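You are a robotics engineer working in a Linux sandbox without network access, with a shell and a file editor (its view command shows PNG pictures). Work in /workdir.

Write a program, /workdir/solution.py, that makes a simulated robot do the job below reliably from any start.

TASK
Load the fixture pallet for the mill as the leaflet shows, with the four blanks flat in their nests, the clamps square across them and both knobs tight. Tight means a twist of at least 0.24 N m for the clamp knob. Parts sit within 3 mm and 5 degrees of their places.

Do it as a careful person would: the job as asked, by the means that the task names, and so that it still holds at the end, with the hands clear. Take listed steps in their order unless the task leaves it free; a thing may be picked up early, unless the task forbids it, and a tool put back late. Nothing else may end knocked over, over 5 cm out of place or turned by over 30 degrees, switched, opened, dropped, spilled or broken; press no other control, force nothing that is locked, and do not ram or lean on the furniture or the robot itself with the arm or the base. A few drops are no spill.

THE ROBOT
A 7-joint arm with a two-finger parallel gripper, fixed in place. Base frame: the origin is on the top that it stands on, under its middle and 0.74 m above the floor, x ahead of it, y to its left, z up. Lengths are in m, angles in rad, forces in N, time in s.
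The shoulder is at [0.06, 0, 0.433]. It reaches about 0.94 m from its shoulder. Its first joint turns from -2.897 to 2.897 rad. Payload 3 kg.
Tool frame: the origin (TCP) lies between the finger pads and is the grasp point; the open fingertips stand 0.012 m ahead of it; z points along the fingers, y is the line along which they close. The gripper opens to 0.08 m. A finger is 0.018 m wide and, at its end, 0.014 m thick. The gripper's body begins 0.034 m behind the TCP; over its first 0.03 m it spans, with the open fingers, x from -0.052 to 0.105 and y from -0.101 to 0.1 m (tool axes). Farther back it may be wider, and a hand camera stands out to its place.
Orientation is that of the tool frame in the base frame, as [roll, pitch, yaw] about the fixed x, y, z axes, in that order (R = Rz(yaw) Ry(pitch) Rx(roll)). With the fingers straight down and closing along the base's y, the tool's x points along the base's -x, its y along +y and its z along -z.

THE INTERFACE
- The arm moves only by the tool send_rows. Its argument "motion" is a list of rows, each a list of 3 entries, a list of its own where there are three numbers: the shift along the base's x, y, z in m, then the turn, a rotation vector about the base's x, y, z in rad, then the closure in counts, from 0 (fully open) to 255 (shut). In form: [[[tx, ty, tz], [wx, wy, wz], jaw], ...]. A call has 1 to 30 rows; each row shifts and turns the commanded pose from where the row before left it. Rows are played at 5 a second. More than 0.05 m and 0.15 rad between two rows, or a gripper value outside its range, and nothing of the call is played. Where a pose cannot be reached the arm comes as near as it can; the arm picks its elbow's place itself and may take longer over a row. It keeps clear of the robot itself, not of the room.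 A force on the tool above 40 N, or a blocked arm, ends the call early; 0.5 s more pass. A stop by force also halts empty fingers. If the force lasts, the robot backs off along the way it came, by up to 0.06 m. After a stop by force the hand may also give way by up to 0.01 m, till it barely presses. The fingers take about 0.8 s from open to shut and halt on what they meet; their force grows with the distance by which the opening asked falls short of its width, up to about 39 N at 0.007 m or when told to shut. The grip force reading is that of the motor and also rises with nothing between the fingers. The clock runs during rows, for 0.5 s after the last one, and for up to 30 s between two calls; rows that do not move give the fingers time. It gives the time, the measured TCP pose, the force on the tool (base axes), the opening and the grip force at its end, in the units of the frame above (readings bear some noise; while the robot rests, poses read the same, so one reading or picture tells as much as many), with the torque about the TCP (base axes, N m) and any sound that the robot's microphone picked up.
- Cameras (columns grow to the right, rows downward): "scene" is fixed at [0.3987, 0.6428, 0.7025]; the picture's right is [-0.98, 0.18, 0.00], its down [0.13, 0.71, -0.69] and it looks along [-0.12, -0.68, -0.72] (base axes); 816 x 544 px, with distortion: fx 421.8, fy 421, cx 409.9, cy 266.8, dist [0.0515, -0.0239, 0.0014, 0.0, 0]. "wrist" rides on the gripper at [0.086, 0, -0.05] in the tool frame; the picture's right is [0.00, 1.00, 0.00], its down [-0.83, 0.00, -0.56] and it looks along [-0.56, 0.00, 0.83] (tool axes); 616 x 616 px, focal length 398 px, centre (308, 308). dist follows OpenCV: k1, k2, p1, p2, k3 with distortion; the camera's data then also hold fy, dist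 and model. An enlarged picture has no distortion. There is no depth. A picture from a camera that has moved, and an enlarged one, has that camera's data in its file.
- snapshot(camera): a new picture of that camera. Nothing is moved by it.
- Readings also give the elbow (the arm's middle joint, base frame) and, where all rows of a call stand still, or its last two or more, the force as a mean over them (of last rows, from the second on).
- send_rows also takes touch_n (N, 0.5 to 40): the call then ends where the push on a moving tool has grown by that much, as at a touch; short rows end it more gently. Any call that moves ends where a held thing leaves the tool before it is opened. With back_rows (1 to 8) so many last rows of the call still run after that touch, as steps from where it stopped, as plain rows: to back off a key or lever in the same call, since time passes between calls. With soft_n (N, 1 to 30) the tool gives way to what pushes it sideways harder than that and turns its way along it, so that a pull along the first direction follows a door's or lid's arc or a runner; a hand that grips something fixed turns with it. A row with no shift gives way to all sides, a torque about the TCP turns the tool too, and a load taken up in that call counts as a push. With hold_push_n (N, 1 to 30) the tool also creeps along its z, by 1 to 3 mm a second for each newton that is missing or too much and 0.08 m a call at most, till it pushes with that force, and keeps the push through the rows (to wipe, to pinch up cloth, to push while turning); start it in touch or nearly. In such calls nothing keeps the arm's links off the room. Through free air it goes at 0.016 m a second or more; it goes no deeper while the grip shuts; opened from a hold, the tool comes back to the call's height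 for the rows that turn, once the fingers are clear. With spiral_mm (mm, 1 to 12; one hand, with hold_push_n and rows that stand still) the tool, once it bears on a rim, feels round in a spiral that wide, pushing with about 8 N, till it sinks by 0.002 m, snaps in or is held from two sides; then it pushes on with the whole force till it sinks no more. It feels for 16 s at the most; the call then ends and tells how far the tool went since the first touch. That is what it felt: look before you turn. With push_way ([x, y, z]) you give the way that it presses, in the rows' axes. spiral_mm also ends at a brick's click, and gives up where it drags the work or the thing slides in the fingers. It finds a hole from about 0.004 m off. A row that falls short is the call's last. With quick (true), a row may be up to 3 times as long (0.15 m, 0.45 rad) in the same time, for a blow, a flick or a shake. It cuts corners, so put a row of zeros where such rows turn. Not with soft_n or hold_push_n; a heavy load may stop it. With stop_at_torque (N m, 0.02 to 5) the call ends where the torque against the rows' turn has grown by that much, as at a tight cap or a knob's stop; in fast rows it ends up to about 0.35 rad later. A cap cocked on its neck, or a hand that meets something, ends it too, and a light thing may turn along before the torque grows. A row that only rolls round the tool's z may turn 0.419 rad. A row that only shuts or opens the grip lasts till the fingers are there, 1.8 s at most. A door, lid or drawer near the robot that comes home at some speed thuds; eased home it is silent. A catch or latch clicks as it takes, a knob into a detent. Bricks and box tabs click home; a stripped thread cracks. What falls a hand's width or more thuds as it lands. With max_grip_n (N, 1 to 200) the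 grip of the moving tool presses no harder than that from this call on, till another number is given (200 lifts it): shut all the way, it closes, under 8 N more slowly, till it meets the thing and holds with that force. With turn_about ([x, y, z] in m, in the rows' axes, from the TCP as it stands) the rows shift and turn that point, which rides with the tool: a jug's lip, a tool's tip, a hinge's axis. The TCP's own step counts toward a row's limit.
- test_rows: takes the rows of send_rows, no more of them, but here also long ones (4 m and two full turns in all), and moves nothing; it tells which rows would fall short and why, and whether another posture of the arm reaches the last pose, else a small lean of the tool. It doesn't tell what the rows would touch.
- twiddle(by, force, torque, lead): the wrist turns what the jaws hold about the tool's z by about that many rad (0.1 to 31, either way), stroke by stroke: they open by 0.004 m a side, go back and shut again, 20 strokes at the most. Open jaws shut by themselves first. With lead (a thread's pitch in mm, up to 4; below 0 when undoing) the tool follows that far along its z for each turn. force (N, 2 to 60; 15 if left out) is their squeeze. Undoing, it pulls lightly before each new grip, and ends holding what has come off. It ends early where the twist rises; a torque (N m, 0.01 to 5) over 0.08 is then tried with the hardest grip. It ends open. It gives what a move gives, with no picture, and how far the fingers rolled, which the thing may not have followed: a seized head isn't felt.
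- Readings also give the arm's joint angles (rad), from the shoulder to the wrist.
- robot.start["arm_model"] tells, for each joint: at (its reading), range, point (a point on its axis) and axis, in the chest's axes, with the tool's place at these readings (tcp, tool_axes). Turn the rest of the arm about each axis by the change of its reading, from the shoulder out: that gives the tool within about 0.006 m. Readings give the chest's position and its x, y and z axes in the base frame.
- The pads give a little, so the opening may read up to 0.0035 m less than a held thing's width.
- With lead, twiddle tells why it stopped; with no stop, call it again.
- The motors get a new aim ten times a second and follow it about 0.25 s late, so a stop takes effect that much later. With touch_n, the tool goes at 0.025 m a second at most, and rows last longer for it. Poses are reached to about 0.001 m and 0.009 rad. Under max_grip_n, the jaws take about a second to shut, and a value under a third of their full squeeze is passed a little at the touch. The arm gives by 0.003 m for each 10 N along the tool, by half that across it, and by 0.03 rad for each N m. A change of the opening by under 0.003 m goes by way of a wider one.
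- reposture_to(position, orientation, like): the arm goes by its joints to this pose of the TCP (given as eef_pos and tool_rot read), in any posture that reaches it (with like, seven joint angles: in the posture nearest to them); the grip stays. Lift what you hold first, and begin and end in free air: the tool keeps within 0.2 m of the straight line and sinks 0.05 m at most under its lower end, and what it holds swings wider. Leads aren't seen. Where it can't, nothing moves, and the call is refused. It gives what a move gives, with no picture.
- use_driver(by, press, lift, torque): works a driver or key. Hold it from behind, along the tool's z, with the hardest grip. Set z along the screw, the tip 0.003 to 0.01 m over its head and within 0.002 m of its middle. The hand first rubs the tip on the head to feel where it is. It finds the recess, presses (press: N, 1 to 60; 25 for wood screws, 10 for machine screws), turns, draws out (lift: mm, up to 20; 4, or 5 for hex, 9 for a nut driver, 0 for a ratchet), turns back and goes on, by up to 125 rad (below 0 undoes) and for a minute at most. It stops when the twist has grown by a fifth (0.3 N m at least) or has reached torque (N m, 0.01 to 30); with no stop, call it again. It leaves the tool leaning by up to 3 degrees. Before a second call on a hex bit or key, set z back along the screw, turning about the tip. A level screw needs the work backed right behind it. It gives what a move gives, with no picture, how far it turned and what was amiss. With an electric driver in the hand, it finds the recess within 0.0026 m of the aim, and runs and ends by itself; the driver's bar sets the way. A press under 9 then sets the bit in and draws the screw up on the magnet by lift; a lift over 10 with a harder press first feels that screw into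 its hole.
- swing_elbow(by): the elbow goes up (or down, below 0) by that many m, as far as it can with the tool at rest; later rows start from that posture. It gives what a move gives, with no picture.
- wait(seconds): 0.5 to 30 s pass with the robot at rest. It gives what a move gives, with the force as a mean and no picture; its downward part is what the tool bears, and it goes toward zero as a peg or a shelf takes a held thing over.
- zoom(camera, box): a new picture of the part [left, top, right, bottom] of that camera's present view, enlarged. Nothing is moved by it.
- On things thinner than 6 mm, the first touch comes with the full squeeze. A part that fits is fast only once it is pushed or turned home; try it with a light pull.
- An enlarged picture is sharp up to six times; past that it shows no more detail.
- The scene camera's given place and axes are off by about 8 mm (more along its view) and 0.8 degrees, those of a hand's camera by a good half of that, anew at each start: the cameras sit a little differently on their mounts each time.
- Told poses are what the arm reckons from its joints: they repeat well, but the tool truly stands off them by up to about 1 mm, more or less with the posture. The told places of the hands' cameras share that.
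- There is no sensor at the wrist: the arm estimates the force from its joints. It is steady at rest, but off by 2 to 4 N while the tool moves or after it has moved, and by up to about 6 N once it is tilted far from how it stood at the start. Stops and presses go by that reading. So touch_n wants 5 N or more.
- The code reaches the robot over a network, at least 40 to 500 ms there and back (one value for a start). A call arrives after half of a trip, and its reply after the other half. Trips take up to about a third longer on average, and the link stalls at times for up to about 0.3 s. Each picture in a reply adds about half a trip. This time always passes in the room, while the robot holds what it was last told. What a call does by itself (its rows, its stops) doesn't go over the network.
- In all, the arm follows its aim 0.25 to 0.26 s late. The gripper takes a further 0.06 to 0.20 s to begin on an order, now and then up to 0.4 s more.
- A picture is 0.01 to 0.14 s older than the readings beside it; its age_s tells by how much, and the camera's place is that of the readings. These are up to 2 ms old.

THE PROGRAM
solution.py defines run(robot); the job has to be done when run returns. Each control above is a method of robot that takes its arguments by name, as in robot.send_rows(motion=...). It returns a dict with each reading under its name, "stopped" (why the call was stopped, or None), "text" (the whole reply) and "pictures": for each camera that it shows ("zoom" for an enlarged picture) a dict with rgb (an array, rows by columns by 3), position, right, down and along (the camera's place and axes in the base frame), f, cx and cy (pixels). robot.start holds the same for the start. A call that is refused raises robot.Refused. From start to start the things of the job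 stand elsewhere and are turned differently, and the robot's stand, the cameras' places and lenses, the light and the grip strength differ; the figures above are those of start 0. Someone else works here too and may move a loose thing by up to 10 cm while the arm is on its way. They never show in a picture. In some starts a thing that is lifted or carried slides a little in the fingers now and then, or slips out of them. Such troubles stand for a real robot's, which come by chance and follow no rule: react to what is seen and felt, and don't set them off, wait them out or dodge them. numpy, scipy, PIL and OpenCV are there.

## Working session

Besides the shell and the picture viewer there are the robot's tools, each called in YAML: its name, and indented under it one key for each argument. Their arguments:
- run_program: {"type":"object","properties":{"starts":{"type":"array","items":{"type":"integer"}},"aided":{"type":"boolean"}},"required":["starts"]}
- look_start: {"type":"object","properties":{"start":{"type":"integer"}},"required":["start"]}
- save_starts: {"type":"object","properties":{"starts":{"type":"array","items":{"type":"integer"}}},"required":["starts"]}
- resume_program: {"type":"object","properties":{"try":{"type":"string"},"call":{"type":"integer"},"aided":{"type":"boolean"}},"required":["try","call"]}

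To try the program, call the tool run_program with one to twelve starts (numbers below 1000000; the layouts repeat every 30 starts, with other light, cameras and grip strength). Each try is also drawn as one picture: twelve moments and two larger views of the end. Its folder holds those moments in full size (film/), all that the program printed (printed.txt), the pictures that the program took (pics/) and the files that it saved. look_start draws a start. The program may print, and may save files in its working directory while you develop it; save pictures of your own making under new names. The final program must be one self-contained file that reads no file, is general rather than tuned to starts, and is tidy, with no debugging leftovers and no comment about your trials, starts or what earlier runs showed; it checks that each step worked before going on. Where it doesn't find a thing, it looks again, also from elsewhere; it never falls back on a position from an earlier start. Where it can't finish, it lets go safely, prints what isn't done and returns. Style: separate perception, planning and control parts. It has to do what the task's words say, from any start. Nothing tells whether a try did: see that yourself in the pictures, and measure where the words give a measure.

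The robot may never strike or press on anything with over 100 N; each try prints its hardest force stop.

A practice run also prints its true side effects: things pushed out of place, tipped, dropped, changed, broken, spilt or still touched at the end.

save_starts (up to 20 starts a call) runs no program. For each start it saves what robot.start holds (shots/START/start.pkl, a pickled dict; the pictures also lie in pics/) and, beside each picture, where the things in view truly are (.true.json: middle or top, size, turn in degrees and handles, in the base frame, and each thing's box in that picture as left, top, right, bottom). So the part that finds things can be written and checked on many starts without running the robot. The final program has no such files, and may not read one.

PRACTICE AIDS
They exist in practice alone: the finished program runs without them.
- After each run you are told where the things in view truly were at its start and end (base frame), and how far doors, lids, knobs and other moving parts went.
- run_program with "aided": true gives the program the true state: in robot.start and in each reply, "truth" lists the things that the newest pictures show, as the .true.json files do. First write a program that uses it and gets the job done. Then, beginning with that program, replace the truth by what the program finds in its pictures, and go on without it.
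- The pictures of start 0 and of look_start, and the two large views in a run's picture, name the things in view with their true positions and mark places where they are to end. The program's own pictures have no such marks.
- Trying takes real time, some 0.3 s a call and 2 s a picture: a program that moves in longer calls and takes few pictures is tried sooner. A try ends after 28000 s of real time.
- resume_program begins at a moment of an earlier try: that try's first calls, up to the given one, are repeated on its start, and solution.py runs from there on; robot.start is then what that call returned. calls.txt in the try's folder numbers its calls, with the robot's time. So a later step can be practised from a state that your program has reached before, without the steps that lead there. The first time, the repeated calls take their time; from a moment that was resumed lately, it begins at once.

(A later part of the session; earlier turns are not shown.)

```bash
cd /workdir; r=$(ls -d runs/* | tail -1); grep -v "^stock\|test:" $r/dbg.txt | sed "s/'lead': 1.25, //; s/the twist at the wrist rose to//; s/(the readings are.*//; s/F \[.*\] w/w/" | cut -c1-170 | head -50
```

```text
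== 15 clamp knob 69.0 0 call 0 cpu 1
    fit #0 pallet d [ 0.02 -0.03  0.  ] [-0. -0. -0.] s0.97 n399
  pick (391.5 -199.5 0.1; -30.0 lean 0.0) hold [ 0.  0. 19.] clamp knob turn 1 tilt 0 open 45 cost 0.0 put turn -3
    fit #2 clamp knob d [-0.04 -0.28  0.  ] [0. 0. 0.] s0.76 n156
    fit #3 clamp knob d [-0.12 -0.32  0.  ] [ 0. -0.  0.] s0.81 n120
    held w34.2 load [ 0.21 -0.21 18.59] q [-0.57  0.64 -0.06  2.59 -0.37 -0.1   0.28]
    fit #4 clamp knob d [-0.14  0.01  0.05] [-0.01 -0.01 -0.  ] s0.83 n119
    fit #4 pallet d [0.33 0.06 0.  ] [ 0. -0. -0.] s0.94 n103
      [22] t744 send_rows {'touch_n': 7} [621.8 183.1  94.2] w34.2 ['stopped in row 13: touch']
      [23] t810 twiddle {'by': 31, 'force': 15, 'torque': 0.4} [621.4 182.5  90.2] w52.9 ['fingers rolled: 17.977', 'strokes: 7']
    fit #5 clamp knob d [ 0.32  0.75 -3.59] [ 0. -0. -0.] s0.81 n146
      [27] t877 twiddle {'by': 31, 'force': 15, 'torque': 0.4} [621.7 183.3  85.7] w51.8 ['fingers rolled: 15.708', 'strokes: 6']
    fit #6 clamp knob d [ 0.05 -0.01 -3.27] [ 0. -0. -0.] s0.83 n146
      [31] t908 twiddle {'by': 31, 'force': 15, 'torque': 0.4} [621.5 183.4  87.7] w51.8 ['fingers rolled: 2.67', 'strokes: 3', 'stopped:  the torque asked for']
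    fit #7 clamp knob d [-0.41  0.   -0.49] [-0.  0.  0.] s0.87 n146
    fit #8 clamp knob d [0.09 0.35 0.  ] [0. 0. 0.] s0.64 n156
== 16 clamp knob -69.0 0 call 41 cpu 5
    fit #9 pallet d [-0.04  0.19  0.  ] [ 0.   -0.   -0.09] s0.99 n391
  pick (320.9 23.1 0.1; -0.0 lean 0.0) hold [ 0.  0. 19.] clamp knob turn -5 tilt 0 open 45 cost 3.0 put turn 5
    fit #11 clamp knob d [-0.43  0.58  0.  ] [ 0. -0. -0.] s0.68 n156
    fit #12 clamp knob d [ 0.17 -0.43  0.  ] [ 0. -0. -0.] s0.91 n134
    held w35.3 load [-0.13 -0.19 19.  ] q [-0.15  0.69  0.29  2.9   0.41 -0.46 -0.29]
    fit #13 clamp knob d [-0.27 -0.04  0.16] [ 0.03 -0.08 -0.  ] s0.88 n134
    fit #13 pallet d [0.42 0.09 0.  ] [ 0. -0. -0.] s0.94 n115
      [61] t957 send_rows {'touch_n': 7} [523.6  85.6  94.4] w35.3 ['stopped in row 7: touch']
      [62] t1023 twiddle {'by': 31, 'force': 15, 'torque': 0.4} [524.   85.8  90.5] w54.7 ['fingers rolled: 18.326', 'strokes: 7']
    fit #14 clamp knob d [ 0.7   0.48 -3.56] [ 0. -0. -0.] s0.87 n145
      [69] t1094 twiddle {'by': 31, 'force': 15, 'torque': 0.4} [523.9  85.9  84.5] w54.7 ['fingers rolled: 15.708', 'strokes: 6']
    fit #15 clamp knob d [ 0.16  0.37 -3.2 ] [ 0. -0. -0.] s0.84 n146
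      [75] t1128 twiddle {'by': 31, 'force': 15, 'torque': 0.4} [523.6  86.2  87.8] w54.4 ['fingers rolled: 2.443', 'strokes: 3', 'stopped:  the torque asked for']
    fit #16 clamp knob d [-0.68  0.01 -0.57] [ 0. -0.  0.] s0.81 n146
    fit #17 clamp knob d [-0.19  0.87  0.  ] [ 0. -0. -0.] s0.69 n155
The pallet is loaded and both knobs are tight.
END cpu 8
```

```bash
cd /workdir/dev; ls; wc -l p*.py; cat build.sh; cat sum.sh; ls ../runs | tail
```

```text
base0.py
build.sh
calls.py
collect.py
dbg.py
dd.py
drop.py
ed.py
fit0.py
ft.py
hull.py
leaf.py
mont.py
ov.py
p1_geometry.py
p2_perception.py
p3_planning.py
p4_control.py
p5_job.py
rect.py
resid.py
resume.sh
rs.py
sep.py
slides.py
stock.py
sum.sh
t1.py
t2.py
t3.py
t4.py
t5.py
t6.py
tu.py
u.py
v1
v2
v3
v4
v5
vw.py
x0.npy
x1.npy
   317 p1_geometry.py
   614 p2_perception.py
   492 p3_planning.py
   385 p4_control.py
   314 p5_job.py
  2122 total
#!/bin/bash
cd /workdir/dev; cat p1_geometry.py p2_perception.py p3_planning.py p4_control.py p5_job.py "$@" > ../solution.py; python3 -c "
import sys; sys.dont_write_bytecode=True; sys.path.insert(0,'/workdir'); import solution"
#!/bin/bash
# short story of runs
for r in "$@"; do echo "## $r"; awk '/^== /{step=$2} /Setback|Giving|Not done|loaded and|Error|RELAY|DROP|FIND|STROKE|PALLET|spiral_mm|fell short|limit at 40/{s=$0; gsub(/^ +/,"",s); gsub(/dowel |setting |bridge |thrust |clamp k|nest /,"",s); sub(/ hold \[[^]]*\]/,"",s); sub(/ tool \[[^]]*\] \[[^]]*\]/,"",s); sub(/ cost [-0-9.]*/,"",s); if (s ~ /^FIND/) {n=split(s,a," "); s=a[1]" "a[2]" "a[5]" "a[6]" "a[8]" "a[9]" "a[10]" "a[11]} if (s ~ /^\[/) sub(/F \[.*\] w/,"w",s); print "["step"] " substr(s,1,130)}' $r/dbg.txt | uniq -c | sed 's/^ *1 //'; done
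036_start35
037_start35
038_start34
039_start30
039_start32
039_start36
039_start37
039_start38
039_start39
040_start30
```

```bash
cd /workdir/dev; cat p1_geometry.py p2_perception.py
```

```text
"""Loads the fixture pallet as its leaflet shows.

Dowel pins, nest bars, setting post, blanks, clamps, collars and knobs go on in that order.
The file has five parts: geometry, perception, planning, control and the job itself.
Poses are 4 x 4 matrices in the base frame; a part's origin is the middle of its underside.
"""
from collections import Counter
from dataclasses import dataclass, field, replace
from functools import cache, cached_property
from itertools import islice, product

import cv2
import numpy as np
from scipy.optimize import least_squares
from scipy.spatial.transform import Rotation

# ======================================================================================
# Geometry: poses, and the shapes of the hand and the parts
# ======================================================================================

MM = 0.001
DEG = np.pi / 180
UP = np.array([0.0, 0.0, 1.0])


def pose_of(position=(0, 0, 0), turn=(0, 0, 0)):
    """The pose with that position and rotation vector."""
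    pose = np.eye(4)
    pose[:3, :3] = Rotation.from_rotvec(turn).as_matrix()
    pose[:3, 3] = position
    return pose


def level_pose(x, y, z, yaw=0.0):
    return pose_of((x, y, z), (0, 0, yaw))


def shifted(pose, shift):
    """The pose moved along the base axes."""
    return pose_of(shift) @ pose


def apply(pose, points):
    return np.asarray(points) @ pose[:3, :3].T + pose[:3, 3]


def inverse(pose):
    return np.linalg.inv(pose)


def turn_between(start, end):
    """The rotation vector, in the base axes, that takes one orientation to the other."""
    return Rotation.from_matrix(end[:3, :3] @ start[:3, :3].T).as_rotvec()


def yaw_of(pose):
    return np.arctan2(pose[1, 0], pose[0, 0])


def lean_of(pose):
    """The angle between a part's own z and the vertical."""
    return np.arccos(np.clip(pose[2, 2], -1, 1))


def wrap(angle, period=2 * np.pi):
    return (angle + period / 2) % period - period / 2


def apart(first, second):
    """The level distance between two poses."""
    return np.linalg.norm(first[:2, 3] - second[:2, 3])


def alike(pose, period):
    """The poses in which a part that is the same after each such turn (0 if round) looks as in this one."""
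    return [pose @ level_pose(0, 0, 0, turn) for turn in np.arange(0, 2 * np.pi - 1e-6, period or 15 * DEG)]


def block(x, y, z):
    """A box, as pose and half sizes, from three ranges in mm."""
    low, high = np.sort(np.array([x, y, z], float), axis=1).T * MM
    return pose_of((low + high) / 2), (high - low) / 2


def placed(pose, boxes):
    return [(pose @ centre, half) for centre, half in boxes]


def box_distance(box, points):
    """How far the points are outside the box (below zero inside)."""
    centre, half = box
    excess = np.abs((points - centre[:3, 3]) @ centre[:3, :3]) - half
    return np.linalg.norm(np.maximum(excess, 0), axis=1) + np.minimum(excess.max(axis=1), 0)


def box_hides(box, eye, points):
    """Which of the points lie behind the box, seen from the eye."""
    centre, half = box
    start = (eye - centre[:3, 3]) @ centre[:3, :3]
    rays = (points - eye) @ centre[:3, :3] + 1e-12
    first, second = (-half - start) / rays, (half - start) / rays
    enters, leaves = np.minimum(first, second).max(axis=1), np.maximum(first, second).min(axis=1)
    return (enters < leaves) & (leaves > 0) & ((1 - enters) * np.linalg.norm(rays, axis=1) > 1.5 * MM)


def skin(boxes, spacing):
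    """Points spread over the faces of the boxes."""
    points = []
    for centre, half in boxes:
        grid = np.array(list(product(*[np.linspace(-h, h, int(2 * h / spacing) + 2) for h in half])))
        points.append(apply(centre, grid[(np.abs(np.abs(grid) - half) < 1e-9).any(axis=1)]))
    return np.vstack(points)


def filling(boxes):
    """Points spread through the insides of the boxes."""
    grid = np.array(list(product((-0.75, -0.25, 0.25, 0.75), repeat=3)))
    return np.vstack([apply(centre, grid * half) for centre, half in boxes])


def ground_heights(boxes, level, points):
    """The height of the topmost level box under each point, or else that of the bench. Pegs do not count."""
    heights = np.full(len(points), level)
    low, high = points.min(axis=0), points.max(axis=0)
    for centre, half in boxes:
        if (centre[2, 2] > 0.999 and half[:2].max() > 6 * MM
                and np.linalg.norm((centre[:3, 3] - (low + high) / 2)[:2]) < np.linalg.norm(half + (high - low) / 2)):
            over = (np.abs((points - centre[:3, 3]) @ centre[:3, :2]) < half[:2]).all(axis=1)
            heights[over] = np.maximum(heights[over], centre[2, 3] + half[2])
    return heights


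def drum(diameter, z):
    """Boxes that together fill an upright cylinder."""
    centre, half = block((-diameter / 2, diameter / 2), (-diameter * 0.21, diameter * 0.21), z)
    return [(centre @ level_pose(0, 0, 0, k * np.pi / 4), half) for k in range(4)]


# An edge is an array of samples: point, tangent, and the normals of the two faces that meet there.

def line(start, end, side=UP, other=UP, step=3.0):
    start, end = np.array(start, float), np.array(end, float)
    length = np.linalg.norm(end - start)
    count = max(3, int(length / step))
    points = start + np.outer((np.arange(count) + 0.5) / count, end - start)
    rest = np.tile(np.r_[(end - start) / length, side, other], (count, 1))
    return np.c_[points * MM, rest]


def circle(radius, z, x=0.0, y=0.0, faces=(0, 1), count=32):
    """`faces` is the normal, as (outward, upward), of the face that must be seen for it to show."""
    angle = (np.arange(count) + 0.5) * 2 * np.pi / count
    outward = np.c_[np.cos(angle), np.sin(angle), np.zeros(count)]
    normals = faces[0] * outward + faces[1] * UP
    return np.c_[(np.array([x, y, z]) + radius * outward) * MM, np.cross(UP, outward), normals, normals]


def outline(length, width, z, corner=0.0, step=3.0):
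    """The edges of a block's top, or of its underside if z is 0."""
    x, y, face = length / 2, width / 2, UP if z else -UP
    return [edge for sign in (-1, 1) for edge in (
        line((corner - x, sign * y, z), (x - corner, sign * y, z), (0, sign, 0), face, step),
        line((sign * x, corner - y, z), (sign * x, y - corner, z), (sign, 0, 0), face, min(step, 1.5)))]


def uprights(length, width, height):
    """The edges at a block's four corners."""
    return [line((x * length / 2, y * width / 2, 1), (x * length / 2, y * width / 2, height - 1), (0, y, 0), (0, y, 0), 2)
            for x, y in product((-1, 1), repeat=2)]


def bore(radius, z, x=0.0, y=0.0, chamfer=1.0):
    """The two rims of a chamfered hole in a block's top, or in its underside if z is 0."""
    face = 1 if z else -1
    return [circle(radius + chamfer, z, x, y, (0, face)), circle(radius, z - face * chamfer, x, y, (-1, face))]


def rim(radius, z, face, count=32):
    """The edge between a cylinder's flank and its top (face 1) or underside (face -1)."""
    edge = circle(radius, z, faces=(1, 0), count=count)
    edge[:, 9:] = face * UP
    return edge


def round_body(radius, height, chamfer):
    return [circle(radius - chamfer, height), circle(radius, height - chamfer, faces=(1, 1)),
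            circle(radius - chamfer, 0, faces=(0, -1)), rim(radius, chamfer, -1)]


@dataclass(eq=False)
class Kind:
    """A kind of thing: its size in mm, and what the camera and the hand can meet of it."""
    name: str
    size: tuple
    colour: str
    edges: list
    posts: list = field(default_factory=list)    # upright cylinders: x, y, radius, from z, to z
    boxes: list = None
    period: float = np.pi                        # the turn after which it is alike; 0 if round
    toppled: list = field(default_factory=list)  # the kinds that it becomes when it has fallen over

    def __post_init__(self):
        length, width, height = self.size
        self.edges = np.vstack(self.edges)
        self.length, self.width, self.height = np.array(self.size) * MM
        self.upright, self.frame, self.rolls = self, np.eye(4), False
        if self.boxes is None and self.period:
            self.boxes = [block((-length / 2, length / 2), (-width / 2, width / 2), (0, height))]
        elif self.boxes is None:
            self.boxes = drum(width, (0, height))

    def topple(self, axis, period, edges=(), posts=()):
        """The kind as it lies after a quarter turn about that axis, with what more it shows then.

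        Its `frame` is the upright part's pose in it; a push along its `way_back` makes it the `righted` kind again.
        """
        turn = pose_of(turn=np.array(axis) * np.pi / 2)
        size = np.abs(turn[:3, :3] @ self.size)
        fall = pose_of(size[2] / 2 * MM * UP) @ turn @ pose_of(-self.height / 2 * UP)
        kind = Kind(self.name, size, self.colour, [self.edges, *edges], [*self.posts, *posts],
                    placed(fall, self.boxes), period)
        kind.upright, kind.frame, kind.righted, kind.way_back = self.upright, fall @ self.frame, self, np.cross(UP, axis)
        kind.rolls = not self.period
        self.upright.toppled.append(kind)
        return kind

    def centre_at(self, pose):
        return apply(pose, self.height / 2 * UP)

    @property
    def waist(self):
        """The height of the outline that is seen from above."""
        return self.height / 2 if self.rolls else self.height


HOLE_X, HOLE_Y = 130.0, 72.5        # the pallet's corner holes, mm
STUD_X, STUD_TOP = 69.0, 76.0
NEST_X = (-98.0, -40.0, 40.0, 98.0)
RIB_WIDTH = 41.2 * MM               # of a nest bar, between its two inner nests
CORNERS = [(x * HOLE_X, y * HOLE_Y) for y in (1, -1) for x in (1, -1)]
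RACK_X = (-60.0, -20.0, 20.0, 60.0)
LEAFLET_WIDTH, LEAFLET_LEAN = 0.42, 30 * DEG
RACK_FLOOR, TRAY_FLOOR = 5 * MM, 12 * MM


def nest_bar_edges():
    """The nests open toward -y."""
    front, back = (0, -1, 0), (0, 1, 0)
    edges = [line((-119, 12.5, 18), (119, 12.5, 18), back)] + outline(282, 25, 0, 3, step=5) + uprights(282, 25, 12)
    for sign in (-1, 1):
        edges += bore(5.2, 12, sign * HOLE_X, chamfer=0.8) + bore(5.2, 0, sign * HOLE_X, chamfer=0.8)
        edges.append(line((sign * 141, -10, 12), (sign * 141, 10, 12), (sign, 0, 0), step=1.5))
        edges += [line((sign * 123, y, 12), (sign * 138, y, 12), (0, np.sign(y), 0)) for y in (-12.5, 12.5)]
    for x in NEST_X:
        edges.append(line((x - 20, 4.9, 18), (x + 20, 4.9, 18), front))
        edges.append(line((x - 18, -12.5, 12), (x + 18, -12.5, 12), front))
        for side in (-1, 1):
            inward = (-side, 0, 0)
            edges.append(line((x + side * 21.1, -10, 18), (x + side * 21.1, 4, 18), step=1.5))
            edges.append(line((x + side * 19.4, -11, 12), (x + side * 19.4, 2, 12), inward, inward, 1.5))
    return edges


PALLET = Kind('pallet', (300, 190, 20), 'grey',
              outline(300, 190, 20, 10, step=4) + outline(300, 190, 0, 10, step=12)
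              + bore(12.3, 20) + [edge for x, y in CORNERS for edge in bore(5.2, 20, x, y)],
              posts=[(x, 0, 3.9, 22, STUD_TOP - 2) for x in (-STUD_X, STUD_X)],
              boxes=[block((-150, 150), (-95, 95), (0, 20))]
              + [block((x - 4, x + 4), (-4, 4), (20, STUD_TOP)) for x in (-STUD_X, STUD_X)])
RACK = Kind('pin rack', (152, 32, 14), 'dark',
            outline(152, 32, 14, 5) + outline(152, 32, 0, 5))
PIN = Kind('dowel pin', (10, 10, 28), 'steel', round_body(5, 28, 1), [(0, 0, 5, 2, 26)], period=0)
NEST_BAR = Kind('nest bar', (282, 25, 18), 'blue', nest_bar_edges(), period=2 * np.pi,
                boxes=[block((-141, 141), (-12.5, 12.5), (0, 12)), block((-120, 120), (3, 12.5), (12, 18))]
                + [block(x, (-12.5, 3), (12, 18)) for x in ((-20.5, 20.5), (59.5, 78.5), (-59.5, -78.5))])
POST = Kind('setting post', (24, 24, 38), 'yellow', round_body(12, 38, 1), [(0, 0, 12, 2, 36)], period=0)
BLANK = Kind('blank', (150, 38, 12), 'grey', outline(150, 38, 12, 1) + outline(150, 38, 0, 1))
CLAMP = Kind('bridge clamp', (80, 24, 14), 'red',
             outline(80, 24, 14, 4, step=2) + outline(80, 24, 0, 4) + bore(4.3, 14) + bore(4.3, 0))
COLLAR = Kind('thrust collar', (22, 22, 10), 'grey', round_body(11, 10, 0.7) + bore(4.3, 10) + bore(4.3, 0),
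              [(0, 0, 11, 1, 9)], period=0)
KNOB = Kind('clamp knob', (35, 35, 22), 'dark',
            [rim(17.4, 22, 1, count=64), circle(17.7, 8, faces=(1, 0))] + bore(4.3, 22, chamfer=0.7),
            [(0, 0, 17.7, 9, 21)], drum(35, (8, 22)) + [block((-7, 7), (-7, 7), (0, 8))], period=0)

TRAY = Kind('tray', (187, 257, 12), 'yellow', outline(187, 257, 12, 2),
            boxes=[block((-93.5, 93.5), (-130, 130), (0, 12))]
            + [block((x - 2, x + 2), (y + side - 2, y + side + 2), (12, 22))
               for x, y, side in product((-58.5, 58.5), (-96, -32, 32, 96), (-22.5, 22.5))])

LYING_PIN, LYING_POST, COLLAR_ON_EDGE = (kind.topple((0, 1, 0), np.pi) for kind in (PIN, POST, COLLAR))
BLANK_ON_EDGE, CLAMP_ON_EDGE = (kind.topple((1, 0, 0), np.pi) for kind in (BLANK, CLAMP))
KNOB_ON_EDGE = KNOB.topple((0, 1, 0), 2 * np.pi, [circle(17.4, 8, faces=(0, -1), count=48), *round_body(8, 8, 0.3)[2:],
                                                  *bore(4, 0, chamfer=0.5)], [(0, 0, 8, 0.5, 6)])
KNOB_ON_HEAD = KNOB_ON_EDGE.topple((0, 1, 0), 0)
BAR_ON_FRONT, BAR_ON_BACK = (NEST_BAR.topple((sign, 0, 0), 2 * np.pi) for sign in (1, -1))
BAR_ON_TOP = BAR_ON_FRONT.topple((1, 0, 0), 2 * np.pi)

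# The hand, in the tool frame. The camera's mount is refined from pictures of the pallet.
FINGERTIP = 12 * MM
NOMINAL_MOUNT = pose_of((0.086, 0, -0.05), (0, -np.arctan2(0.562, 0.827), 0)) @ level_pose(0, 0, 0, np.pi / 2)
HAND_BODY = [block((-21, 21), (-101, 101), (-105, -34)), block((-52, -21), (-17, 17), (-90, -45)),
             block((70, 105), (-17, 17), (-90, -58)), block((-48, 48), (-48, 48), (-165, -105)),
             block((-60, 60), (-60, 60), (-300, -165))]
PLATFORM = block((-250, 150), (-132, 218), (68, 100))
COLUMN = block((-60, 190), (-130, 130), (100, 560))         # the arm's own first links
SHOULDER = np.array([0.06, 0.0, 0.433])


def finger_boxes(opening):
    gap = opening / MM / 2
    return [box for side in (-1, 1) for box in (
        block((-9, 9), (side * gap, side * (gap + 14)), (-8, 12)),
        block((-10, 10), (side * (gap + 5), side * (gap + 20)), (-16, -8)),
        block((-11, 11), (side * (gap + 5), side * (gap + 26)), (-36, -16)))]


# ======================================================================================
# Perception: colours give a first guess, the edges of a part's shape give its pose
# ======================================================================================

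def ramp(value, low, high):
    return np.clip((value - low) / (high - low), 0, 1).astype(np.float32)


class Camera:
    """What is known of the wrist camera: its mount on the hand and how it renders the mat."""

    def __init__(self):
        self.mount = NOMINAL_MOUNT
        self.mat = None

    def learn_mat(self, views):
        hues = np.vstack([view.hues[::4, ::4].reshape(-1, 3) for view in views])
< truncated lines 335-656 >
..._weight(view.contrast(pixels, normal.astype(np.float32), 1.0))
            edges = cv2.blur(edges, (1, straight[1]) if axis == 0 else (straight[0], 1))
            score = score * np.max([np.roll(edges, -gap, 1 - axis) * np.roll(edges, gap + odd, 1 - axis) for odd in (0, 1)
                                    for gap in range(int(0.42 * sides[axis]), int(0.57 * sides[axis]) + 1)], axis=0)
        score[np.hypot(u, v) > radius] = 0
        rows, columns = np.nonzero((score == cv2.dilate(score, np.ones((9, 9)))) & (score > 0))
        best = np.argsort(-score[rows, columns])[:3 * most]
        peaks += [(score[at], frame @ level_pose(u[at], v[at], 0)) for at in zip(rows[best], columns[best])]
    return distinct(kind, peaks, most)


def rest_heights(kind, turned, boxes, level, points):
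    """The heights at which a level part, turned like that and lowered at each point, first meets known ground."""
    across = np.array([-0.9, -0.5, 0, 0.5, 0.9] if kind.rolls else [-0.7, 0, 0.7])
    sag = kind.height / 2 * (1 - np.sqrt(1 - across ** 2)) * kind.rolls
    feet = apply(turned, [(x * kind.length, y * kind.width / 2, z) for x in (-0.35, 0.35) for y, z in zip(across, sag)])
    heights = ground_heights(boxes, level, (points[:, None] + feet).reshape(-1, 3)).reshape(len(points), -1)
    return (heights - feet[:, 2]).max(axis=1)


def sweep_guesses(views, kind, boxes, level, around, radius, most=6):
    """Level poses on the known ground at which a small part's edges show in all the pictures."""
    tile = min(0.04, 2 * radius)
    step = max(1 * MM, 2.2 * views[0].pixel_size(around))
    grid = np.array([(x, y, 0) for x, y in product(np.arange(-tile / 2, tile / 2, step), repeat=2)])
    count = int(radius / tile)
    peaks = []
    for x, y in product(np.arange(-count, count + 1) * tile, repeat=2):
        if np.hypot(x, y) <= radius:
            points = grid + around + (x, y, 0)
            points[:, 2] = ground_heights(boxes, level, points)
            for turned in alike(np.eye(4), 0)[:max(1, round(kind.period / (15 * DEG)))]:
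                bridging = np.c_[points[:, :2], rest_heights(kind, turned, boxes, level, points)]
                places = np.vstack([points, bridging[bridging[:, 2] > points[:, 2] + 3 * MM]])
                poses = np.tile(turned, (len(places), 1, 1))
                poses[:, :3, 3] = places
                score = edge_scores(views, kind, shifted(turned, np.median(points, axis=0)), poses, 1.5)
                peaks.append((score.max(), poses[score.argmax()]))
    return distinct(kind, [peak for peak in peaks if not overlaps(kind, peak[1], boxes)], most)


def distinct(kind, peaks, most):
    """The poses of the highest peaks, but for those that stand for the same part as a higher one."""
    poses = []
    for _, pose in sorted(peaks, key=lambda peak: -peak[0]):
        if len(poses) < most and not any(
                (np.abs(apply(inverse(other), pose[:3, 3])[:2]) < (0.3 * kind.length, 0.5 * kind.width)).all()
                for other in poses):
            poses.append(pose)
    return poses


def overlaps(kind, pose, boxes):
    """Whether much of a part at that pose would be inside the boxes."""
    points = apply(pose, filling(kind.boxes))
    near = [box for box in boxes if box_distance(box, points[:1])[0] < 1.5 * max(kind.size) * MM]
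    return bool(near) and np.mean(np.min([box_distance(box, points) for box in near], axis=0) < 0) > 0.3


def edge_scores(views, kind, middle, poses, blur, hiders=()):
    """For poses that differ little from the middle one: how well the kind's edges and colour lie on the pictures."""
    score = np.ones(len(poses))
    for view in views:
        points, normals = visible_edges(view, kind, middle, hiders)
        if len(points) <= 12:
            score *= 0.02
            continue
        points, normals = (samples[::1 + len(points) // 110] for samples in (points, normals))
        weights = edge_weight(view.contrast(pixels_at(view, poses, points), normals, blur))
        score *= (weights.T @ telling(normals, pixel_shifts(view, middle, points)[1])).prod(axis=1)
        if kind is LYING_PIN:
            share = sheen(view, middle, poses, hiders)
        else:
            inside = pixels_at(view, poses, filling(kind.boxes[:1])[::3])
            share = cv2.remap(view.colour_map(kind.colour), inside, None, cv2.INTER_LINEAR).mean(axis=0)
        score *= (0.2 + 0.8 * share) ** 2
    return score ** (0.5 / len(views))


def fit_jointly(views, kind, guess, hiders, free):
    """Fits a part to several pictures, by trying many poses ever closer round the best so far.

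    If `free`, it may lean, and lie nearer or farther along the first picture's line of sight; else it stays level.
    """
    random = np.random.default_rng(0)
    centre = pose_of(kind.waist * UP)
    sight = apply(guess, kind.waist * UP) - views[0].eye[:3, 3]
    sight *= free * (0.035 if kind.period else 0.012) / np.linalg.norm(sight)
    roll = 0 if kind.rolls else 18 * DEG if kind.period else 10 * DEG
    spread = np.array([max(1.2 * MM, kind.length / 60), 1.2 * MM, free * 1.2 * MM, free * roll,
                       free * min(10 * DEG, 0.022 / kind.length), 3 * MM / kind.length if kind.period else 0])
    best = guess[None] @ centre
    for scale, blur, count in ((1, 2.0, 2500), (0.6, 2.0, 700), (0.4, 2.0, 500), (0.3, 1.0, 500),
                               (0.2, 1.0, 400), (0.12, 1.0, 300), (0.07, 1.0, 300))[::1 if free else 2]:
        count //= 1 if free else 3
        moves = random.normal(size=(count, 6)) * spread * np.r_[[scale ** 0.7] * 3, scale, scale, scale ** 0.7]
        steps = np.tile(np.eye(4), (count, 1, 1))
        steps[:, :3, :3], steps[:, :3, 3] = Rotation.from_rotvec(moves[:, 3:]).as_matrix(), moves[:, :3]
        poses = best[random.integers(len(best), size=count)] @ steps
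        poses[:, :3, 3] += np.outer(random.uniform(-1, 1, count), sight) * scale ** 4
        poses = np.concatenate([best, poses])
        score = edge_scores(views, kind, best[0] @ inverse(centre), poses @ inverse(centre), blur,
                            hiders if scale < 0.5 or not free else ())
        best = poses[np.argsort(0.1 * (1 - poses[:, 2, 2]) - score)[:count // 60]]
    return best[0] @ inverse(centre)


def support_in(views, kind, pose, hiders):
    """How well the pictures together bear out a part at that pose, by its edges and its colour."""
    tight = (0.6, 0.6, 0, 0, 0, 0)
    fits = [(fit_pose(view, kind, pose, tight, hiders=hiders), view) for view in views]
    marks = np.array([(fit.support, top_share(view, kind, pose, hiders)) for fit, view in fits if fit.samples > 30])
    if len(marks) < 2:
        return 0.0
    return (marks[:, 0].min() + marks[:, 0].mean()) / 2 * min(1, 0.2 + 1.2 * marks[:, 1].mean())


@dataclass
class Sighting:
    kind: Kind
    pose: np.ndarray
    support: float

    @property
    def centre(self):
        return self.kind.centre_at(self.pose)


def leaning_guesses(kind, centre):
    """Poses of a small part with its middle at that point, leaning every way."""
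    return [level_pose(*centre, yaw * DEG) @ pose_of(turn=(0, lean * DEG, 0)) @ pose_of(-kind.height / 2 * UP)
            for yaw in range(0, 360, 45) for lean in ((30, -30) if kind.period > np.pi else (30,))]


def find_anyhow(views, kind, boxes, level, around, radius, likely, hints=()):
    """Sightings of a part round a point, however it lies and on whatever ground, the surest first.

    `boxes` are the things already known; `likely` are upright poses in which a hole or a stud may hold it;
    `hints` are sightings in earlier pictures.
    """
    def near(lie, pose):
        return [box for box in boxes if box_distance(box, pose[None, :3, 3])[0] < lie.length / 2 + 0.03]

    def note(lie, pose, doubt):
        sightings.append(Sighting(lie, pose, support_in(views, lie, pose, boxes) - doubt))

    def sight(lie, guesses):
        for guess in guesses:
            others = near(lie, guess)
            leaning = fit_jointly(views, lie, guess, others, free=True)
            flat = laid_level(lie, leaning, others, level) if kind.period or lean_of(guess) > 1 * DEG else guess
            for pose, doubt in ((leaning, 0.05 + 0.1 * lean_of(leaning)), (fit_jointly(views, lie, flat, others, free=False), 0)):
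                if can_lie(lie, pose, others, level):
                    note(lie, pose, doubt)

    sightings = []
    for pose in likely:
        note(kind, fit_jointly(views, kind, pose, near(kind, pose), free=False), -0.03)
    for hint in hints:
        sight(hint.kind, [hint.pose])
    for lie in (kind, *kind.toppled):
        if kind.period:
            guesses = outline_guesses(views[0], lie, around, radius, 8 if kind is BLANK else 3)
            sight(lie, [turned for guess in guesses for turned in (alike(guess, np.pi) if kind is NEST_BAR else [guess])])
        else:
            sight(lie, sweep_guesses(views, lie, boxes, level, around, radius, 6 if radius > CLOSE else 2))
    if not kind.period and radius <= CLOSE and all(sighting.support < SURE for sighting in sightings):
        for lie in (kind, *kind.toppled):
            sight(lie, leaning_guesses(lie, around))
    best = []
    for sighting in sorted(sightings, key=lambda sighting: -sighting.support):
        if all(np.linalg.norm(sighting.centre - other.centre) > 0.025 for other in best):
            best.append(sighting)
    return best


def laid_level(kind, pose, boxes, level):
    """The pose set level on the known ground."""
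    centre = kind.centre_at(pose)
    return level_pose(*centre[:2], ground_heights(boxes, level, centre[None])[0], yaw_of(pose))


def can_lie(kind, pose, boxes, level):
    """Whether a part could be at that pose: not sunk into the bench or another thing, nor leaning steeply."""
    return (lean_of(pose) < 50 * DEG and apply(pose, filling(kind.boxes))[:, 2].min() > level - 1 * MM
            and not overlaps(kind, pose, boxes))


def find_pins(views, rack):
    """The poses of the pins that stand in the rack."""
    hiders = placed(rack, RACK.boxes)
    for hole in (rack @ pose_of((x * MM, 0, RACK_FLOOR)) for x in RACK_X):
        seeing = [view for view in views if view.frames(PIN, hole)]
        if len(seeing) > 1:
            pose = fit_jointly(seeing, PIN, hole, hiders, free=False)
            if support_in(seeing, PIN, pose, hiders) > FOUND:
                yield pose


def bare_mat(view, level):
    """Points of the bench that the picture shows, and how far the bare mat extends round each."""
    cell = 5 * MM
    x, y = np.meshgrid(*[np.arange(-0.4, 0.4, cell)] * 2)
    points = np.c_[x.ravel() + view.eye[0, 3], y.ravel() + view.eye[1, 3], np.full(x.size, level)]
    pixels = view.project(points).reshape(*x.shape, 2).astype(np.float32)
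    plain = cv2.erode(view.colour_map('mat') * (view.steepness < 8 * view.grain), np.ones((5, 5)))
    bare = view.shows(points).reshape(x.shape) & (cv2.remap(plain, pixels, None, cv2.INTER_LINEAR) > 0.5)
    return points, cv2.distanceTransform(bare.astype(np.uint8), cv2.DIST_L2, 5).ravel() * cell


def fit_pallet(view, guess):
    """Fits the pallet to a picture whose camera may sit well off its nominal place."""
    slack = (12, 12, 12, 1, 1, 3)
    fits = [fit_pose(view, PALLET, shifted(guess, rise * MM * UP), (12, 12, 0, 0, 0, 3), slack) for rise in (0, 12, -12)]
    return fit_pose(view, PALLET, max(fits, key=lambda fit: fit.support).pose, (3, 3, 9, 0, 0, 0.5), slack)


def find_pallet(view):
    """The fits of the pallet in a picture from high above."""
    fits = [fit_pallet(view, guess) for guess in first_guesses(view, PALLET, 0, view.eye[:2, 3], 0.4, 3)]
    return [fit for fit in fits if view.frames(PALLET, fit.pose) and fit.support * top_share(view, PALLET, fit.pose) > SURE]


def calibrate(camera, views, pallet):
    """Finds the camera's true mount and the pallet's pose together. Returns the pose and the misfit in pixels."""
    prior = np.array([6 * MM, 6 * MM, 10 * MM] + [0.6 * DEG] * 3 + [0.1, 0.1, 3 * MM, 0.05 * DEG, 0.05 * DEG, 1.0])
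    start = pallet
    change = np.zeros(12)

    def misses(trial):
        mount, pose = NOMINAL_MOUNT @ pose_of(trial[:3], trial[3:6]), start @ pose_of(trial[6:9], trial[9:])
        return np.concatenate([((view.project(apply(pose, points), view.tool @ mount) - found) * normals).sum(axis=1)
                               * np.sqrt(weights) for view, (points, normals, found, weights) in zip(views, matches)])

    for _ in range(2):
        matches = [match_edges(view, PALLET, fit_pallet(view, pallet).pose, (), 1.5) for view in views]
        change = least_squares(lambda trial: np.r_[misses(trial), trial / prior], change, x_scale=prior,
                               loss='soft_l1', f_scale=0.5).x
        camera.mount = NOMINAL_MOUNT @ pose_of(change[:3], change[3:6])
        pallet = start @ pose_of(change[6:9], change[9:])
    return level_pose(*pallet[:3, 3], yaw_of(pallet)), np.sqrt(np.mean(misses(change) ** 2))


def find_leaflet(views, pallet):
    """Boxes for the standing leaflet and the wall behind it. Its foot is a straight white edge near the pallet."""
    bearings, ranges = np.arange(0, 360, 1.0) * DEG, np.arange(0.1, 0.38, 2 * MM)
    ground = np.stack([np.outer(np.cos(bearings), ranges), np.outer(np.sin(bearings), ranges),
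                       np.zeros((len(bearings), len(ranges)))], axis=2) + pallet[:3, 3]
    foot = []
    for view in views:
        pixels = view.project(ground.reshape(-1, 3)).reshape(len(bearings), -1, 2).astype(np.float32)
        shown = view.shows(ground.reshape(-1, 3)).reshape(len(bearings), -1)
        mat, white = (shown & (cv2.remap(view.colour_map(colour), pixels, None, cv2.INTER_LINEAR) > 0.5)
                      for colour in ('mat', 'white'))
        step = mat[:, :-14] & mat[:, 4:-10] & white[:, 9:-5] & white[:, 11:-3] & white[:, 14:]
        foot += [ground[row, step[row].argmax() + 8, :2] for row in np.flatnonzero(step.any(axis=1))]
    foot = np.array(foot).reshape(-1, 2)
    best, yaw = foot[:0], 0.0
    for angle in np.arange(0, 360, 1.0) * DEG:
        depth = (foot - pallet[:2, 3]) @ (-np.sin(angle), np.cos(angle))
        for level in np.arange(0.1, 0.32, 3 * MM):
            near = np.abs(depth - level) < 4 * MM
            if near.sum() > len(best):
                best, yaw = foot[near], angle
    if len(best) < 25:
        return []
    frame = level_pose(*best.mean(axis=0), 0, yaw)
    along = np.sort((best - frame[:2, 3]) @ frame[:2, 0])
    along = max(np.split(along, np.flatnonzero(np.diff(along) > 0.03) + 1), key=len)
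    unseen = max(0.0, LEAFLET_WIDTH - np.ptp(along)) + 3 * MM
    sheet = block(((along.min() - unseen) / MM, (along.max() + unseen) / MM), (-7, 150), (0, 305))
    side = np.sign(apply(inverse(pallet), frame[:3, 3])[1])
    wall = block((-900, 900), (side * 430, side * 600), (0, 900))
    return placed(frame @ pose_of(turn=(-LEAFLET_LEAN, 0, 0)), [sheet]) + placed(pallet, [wall])
```

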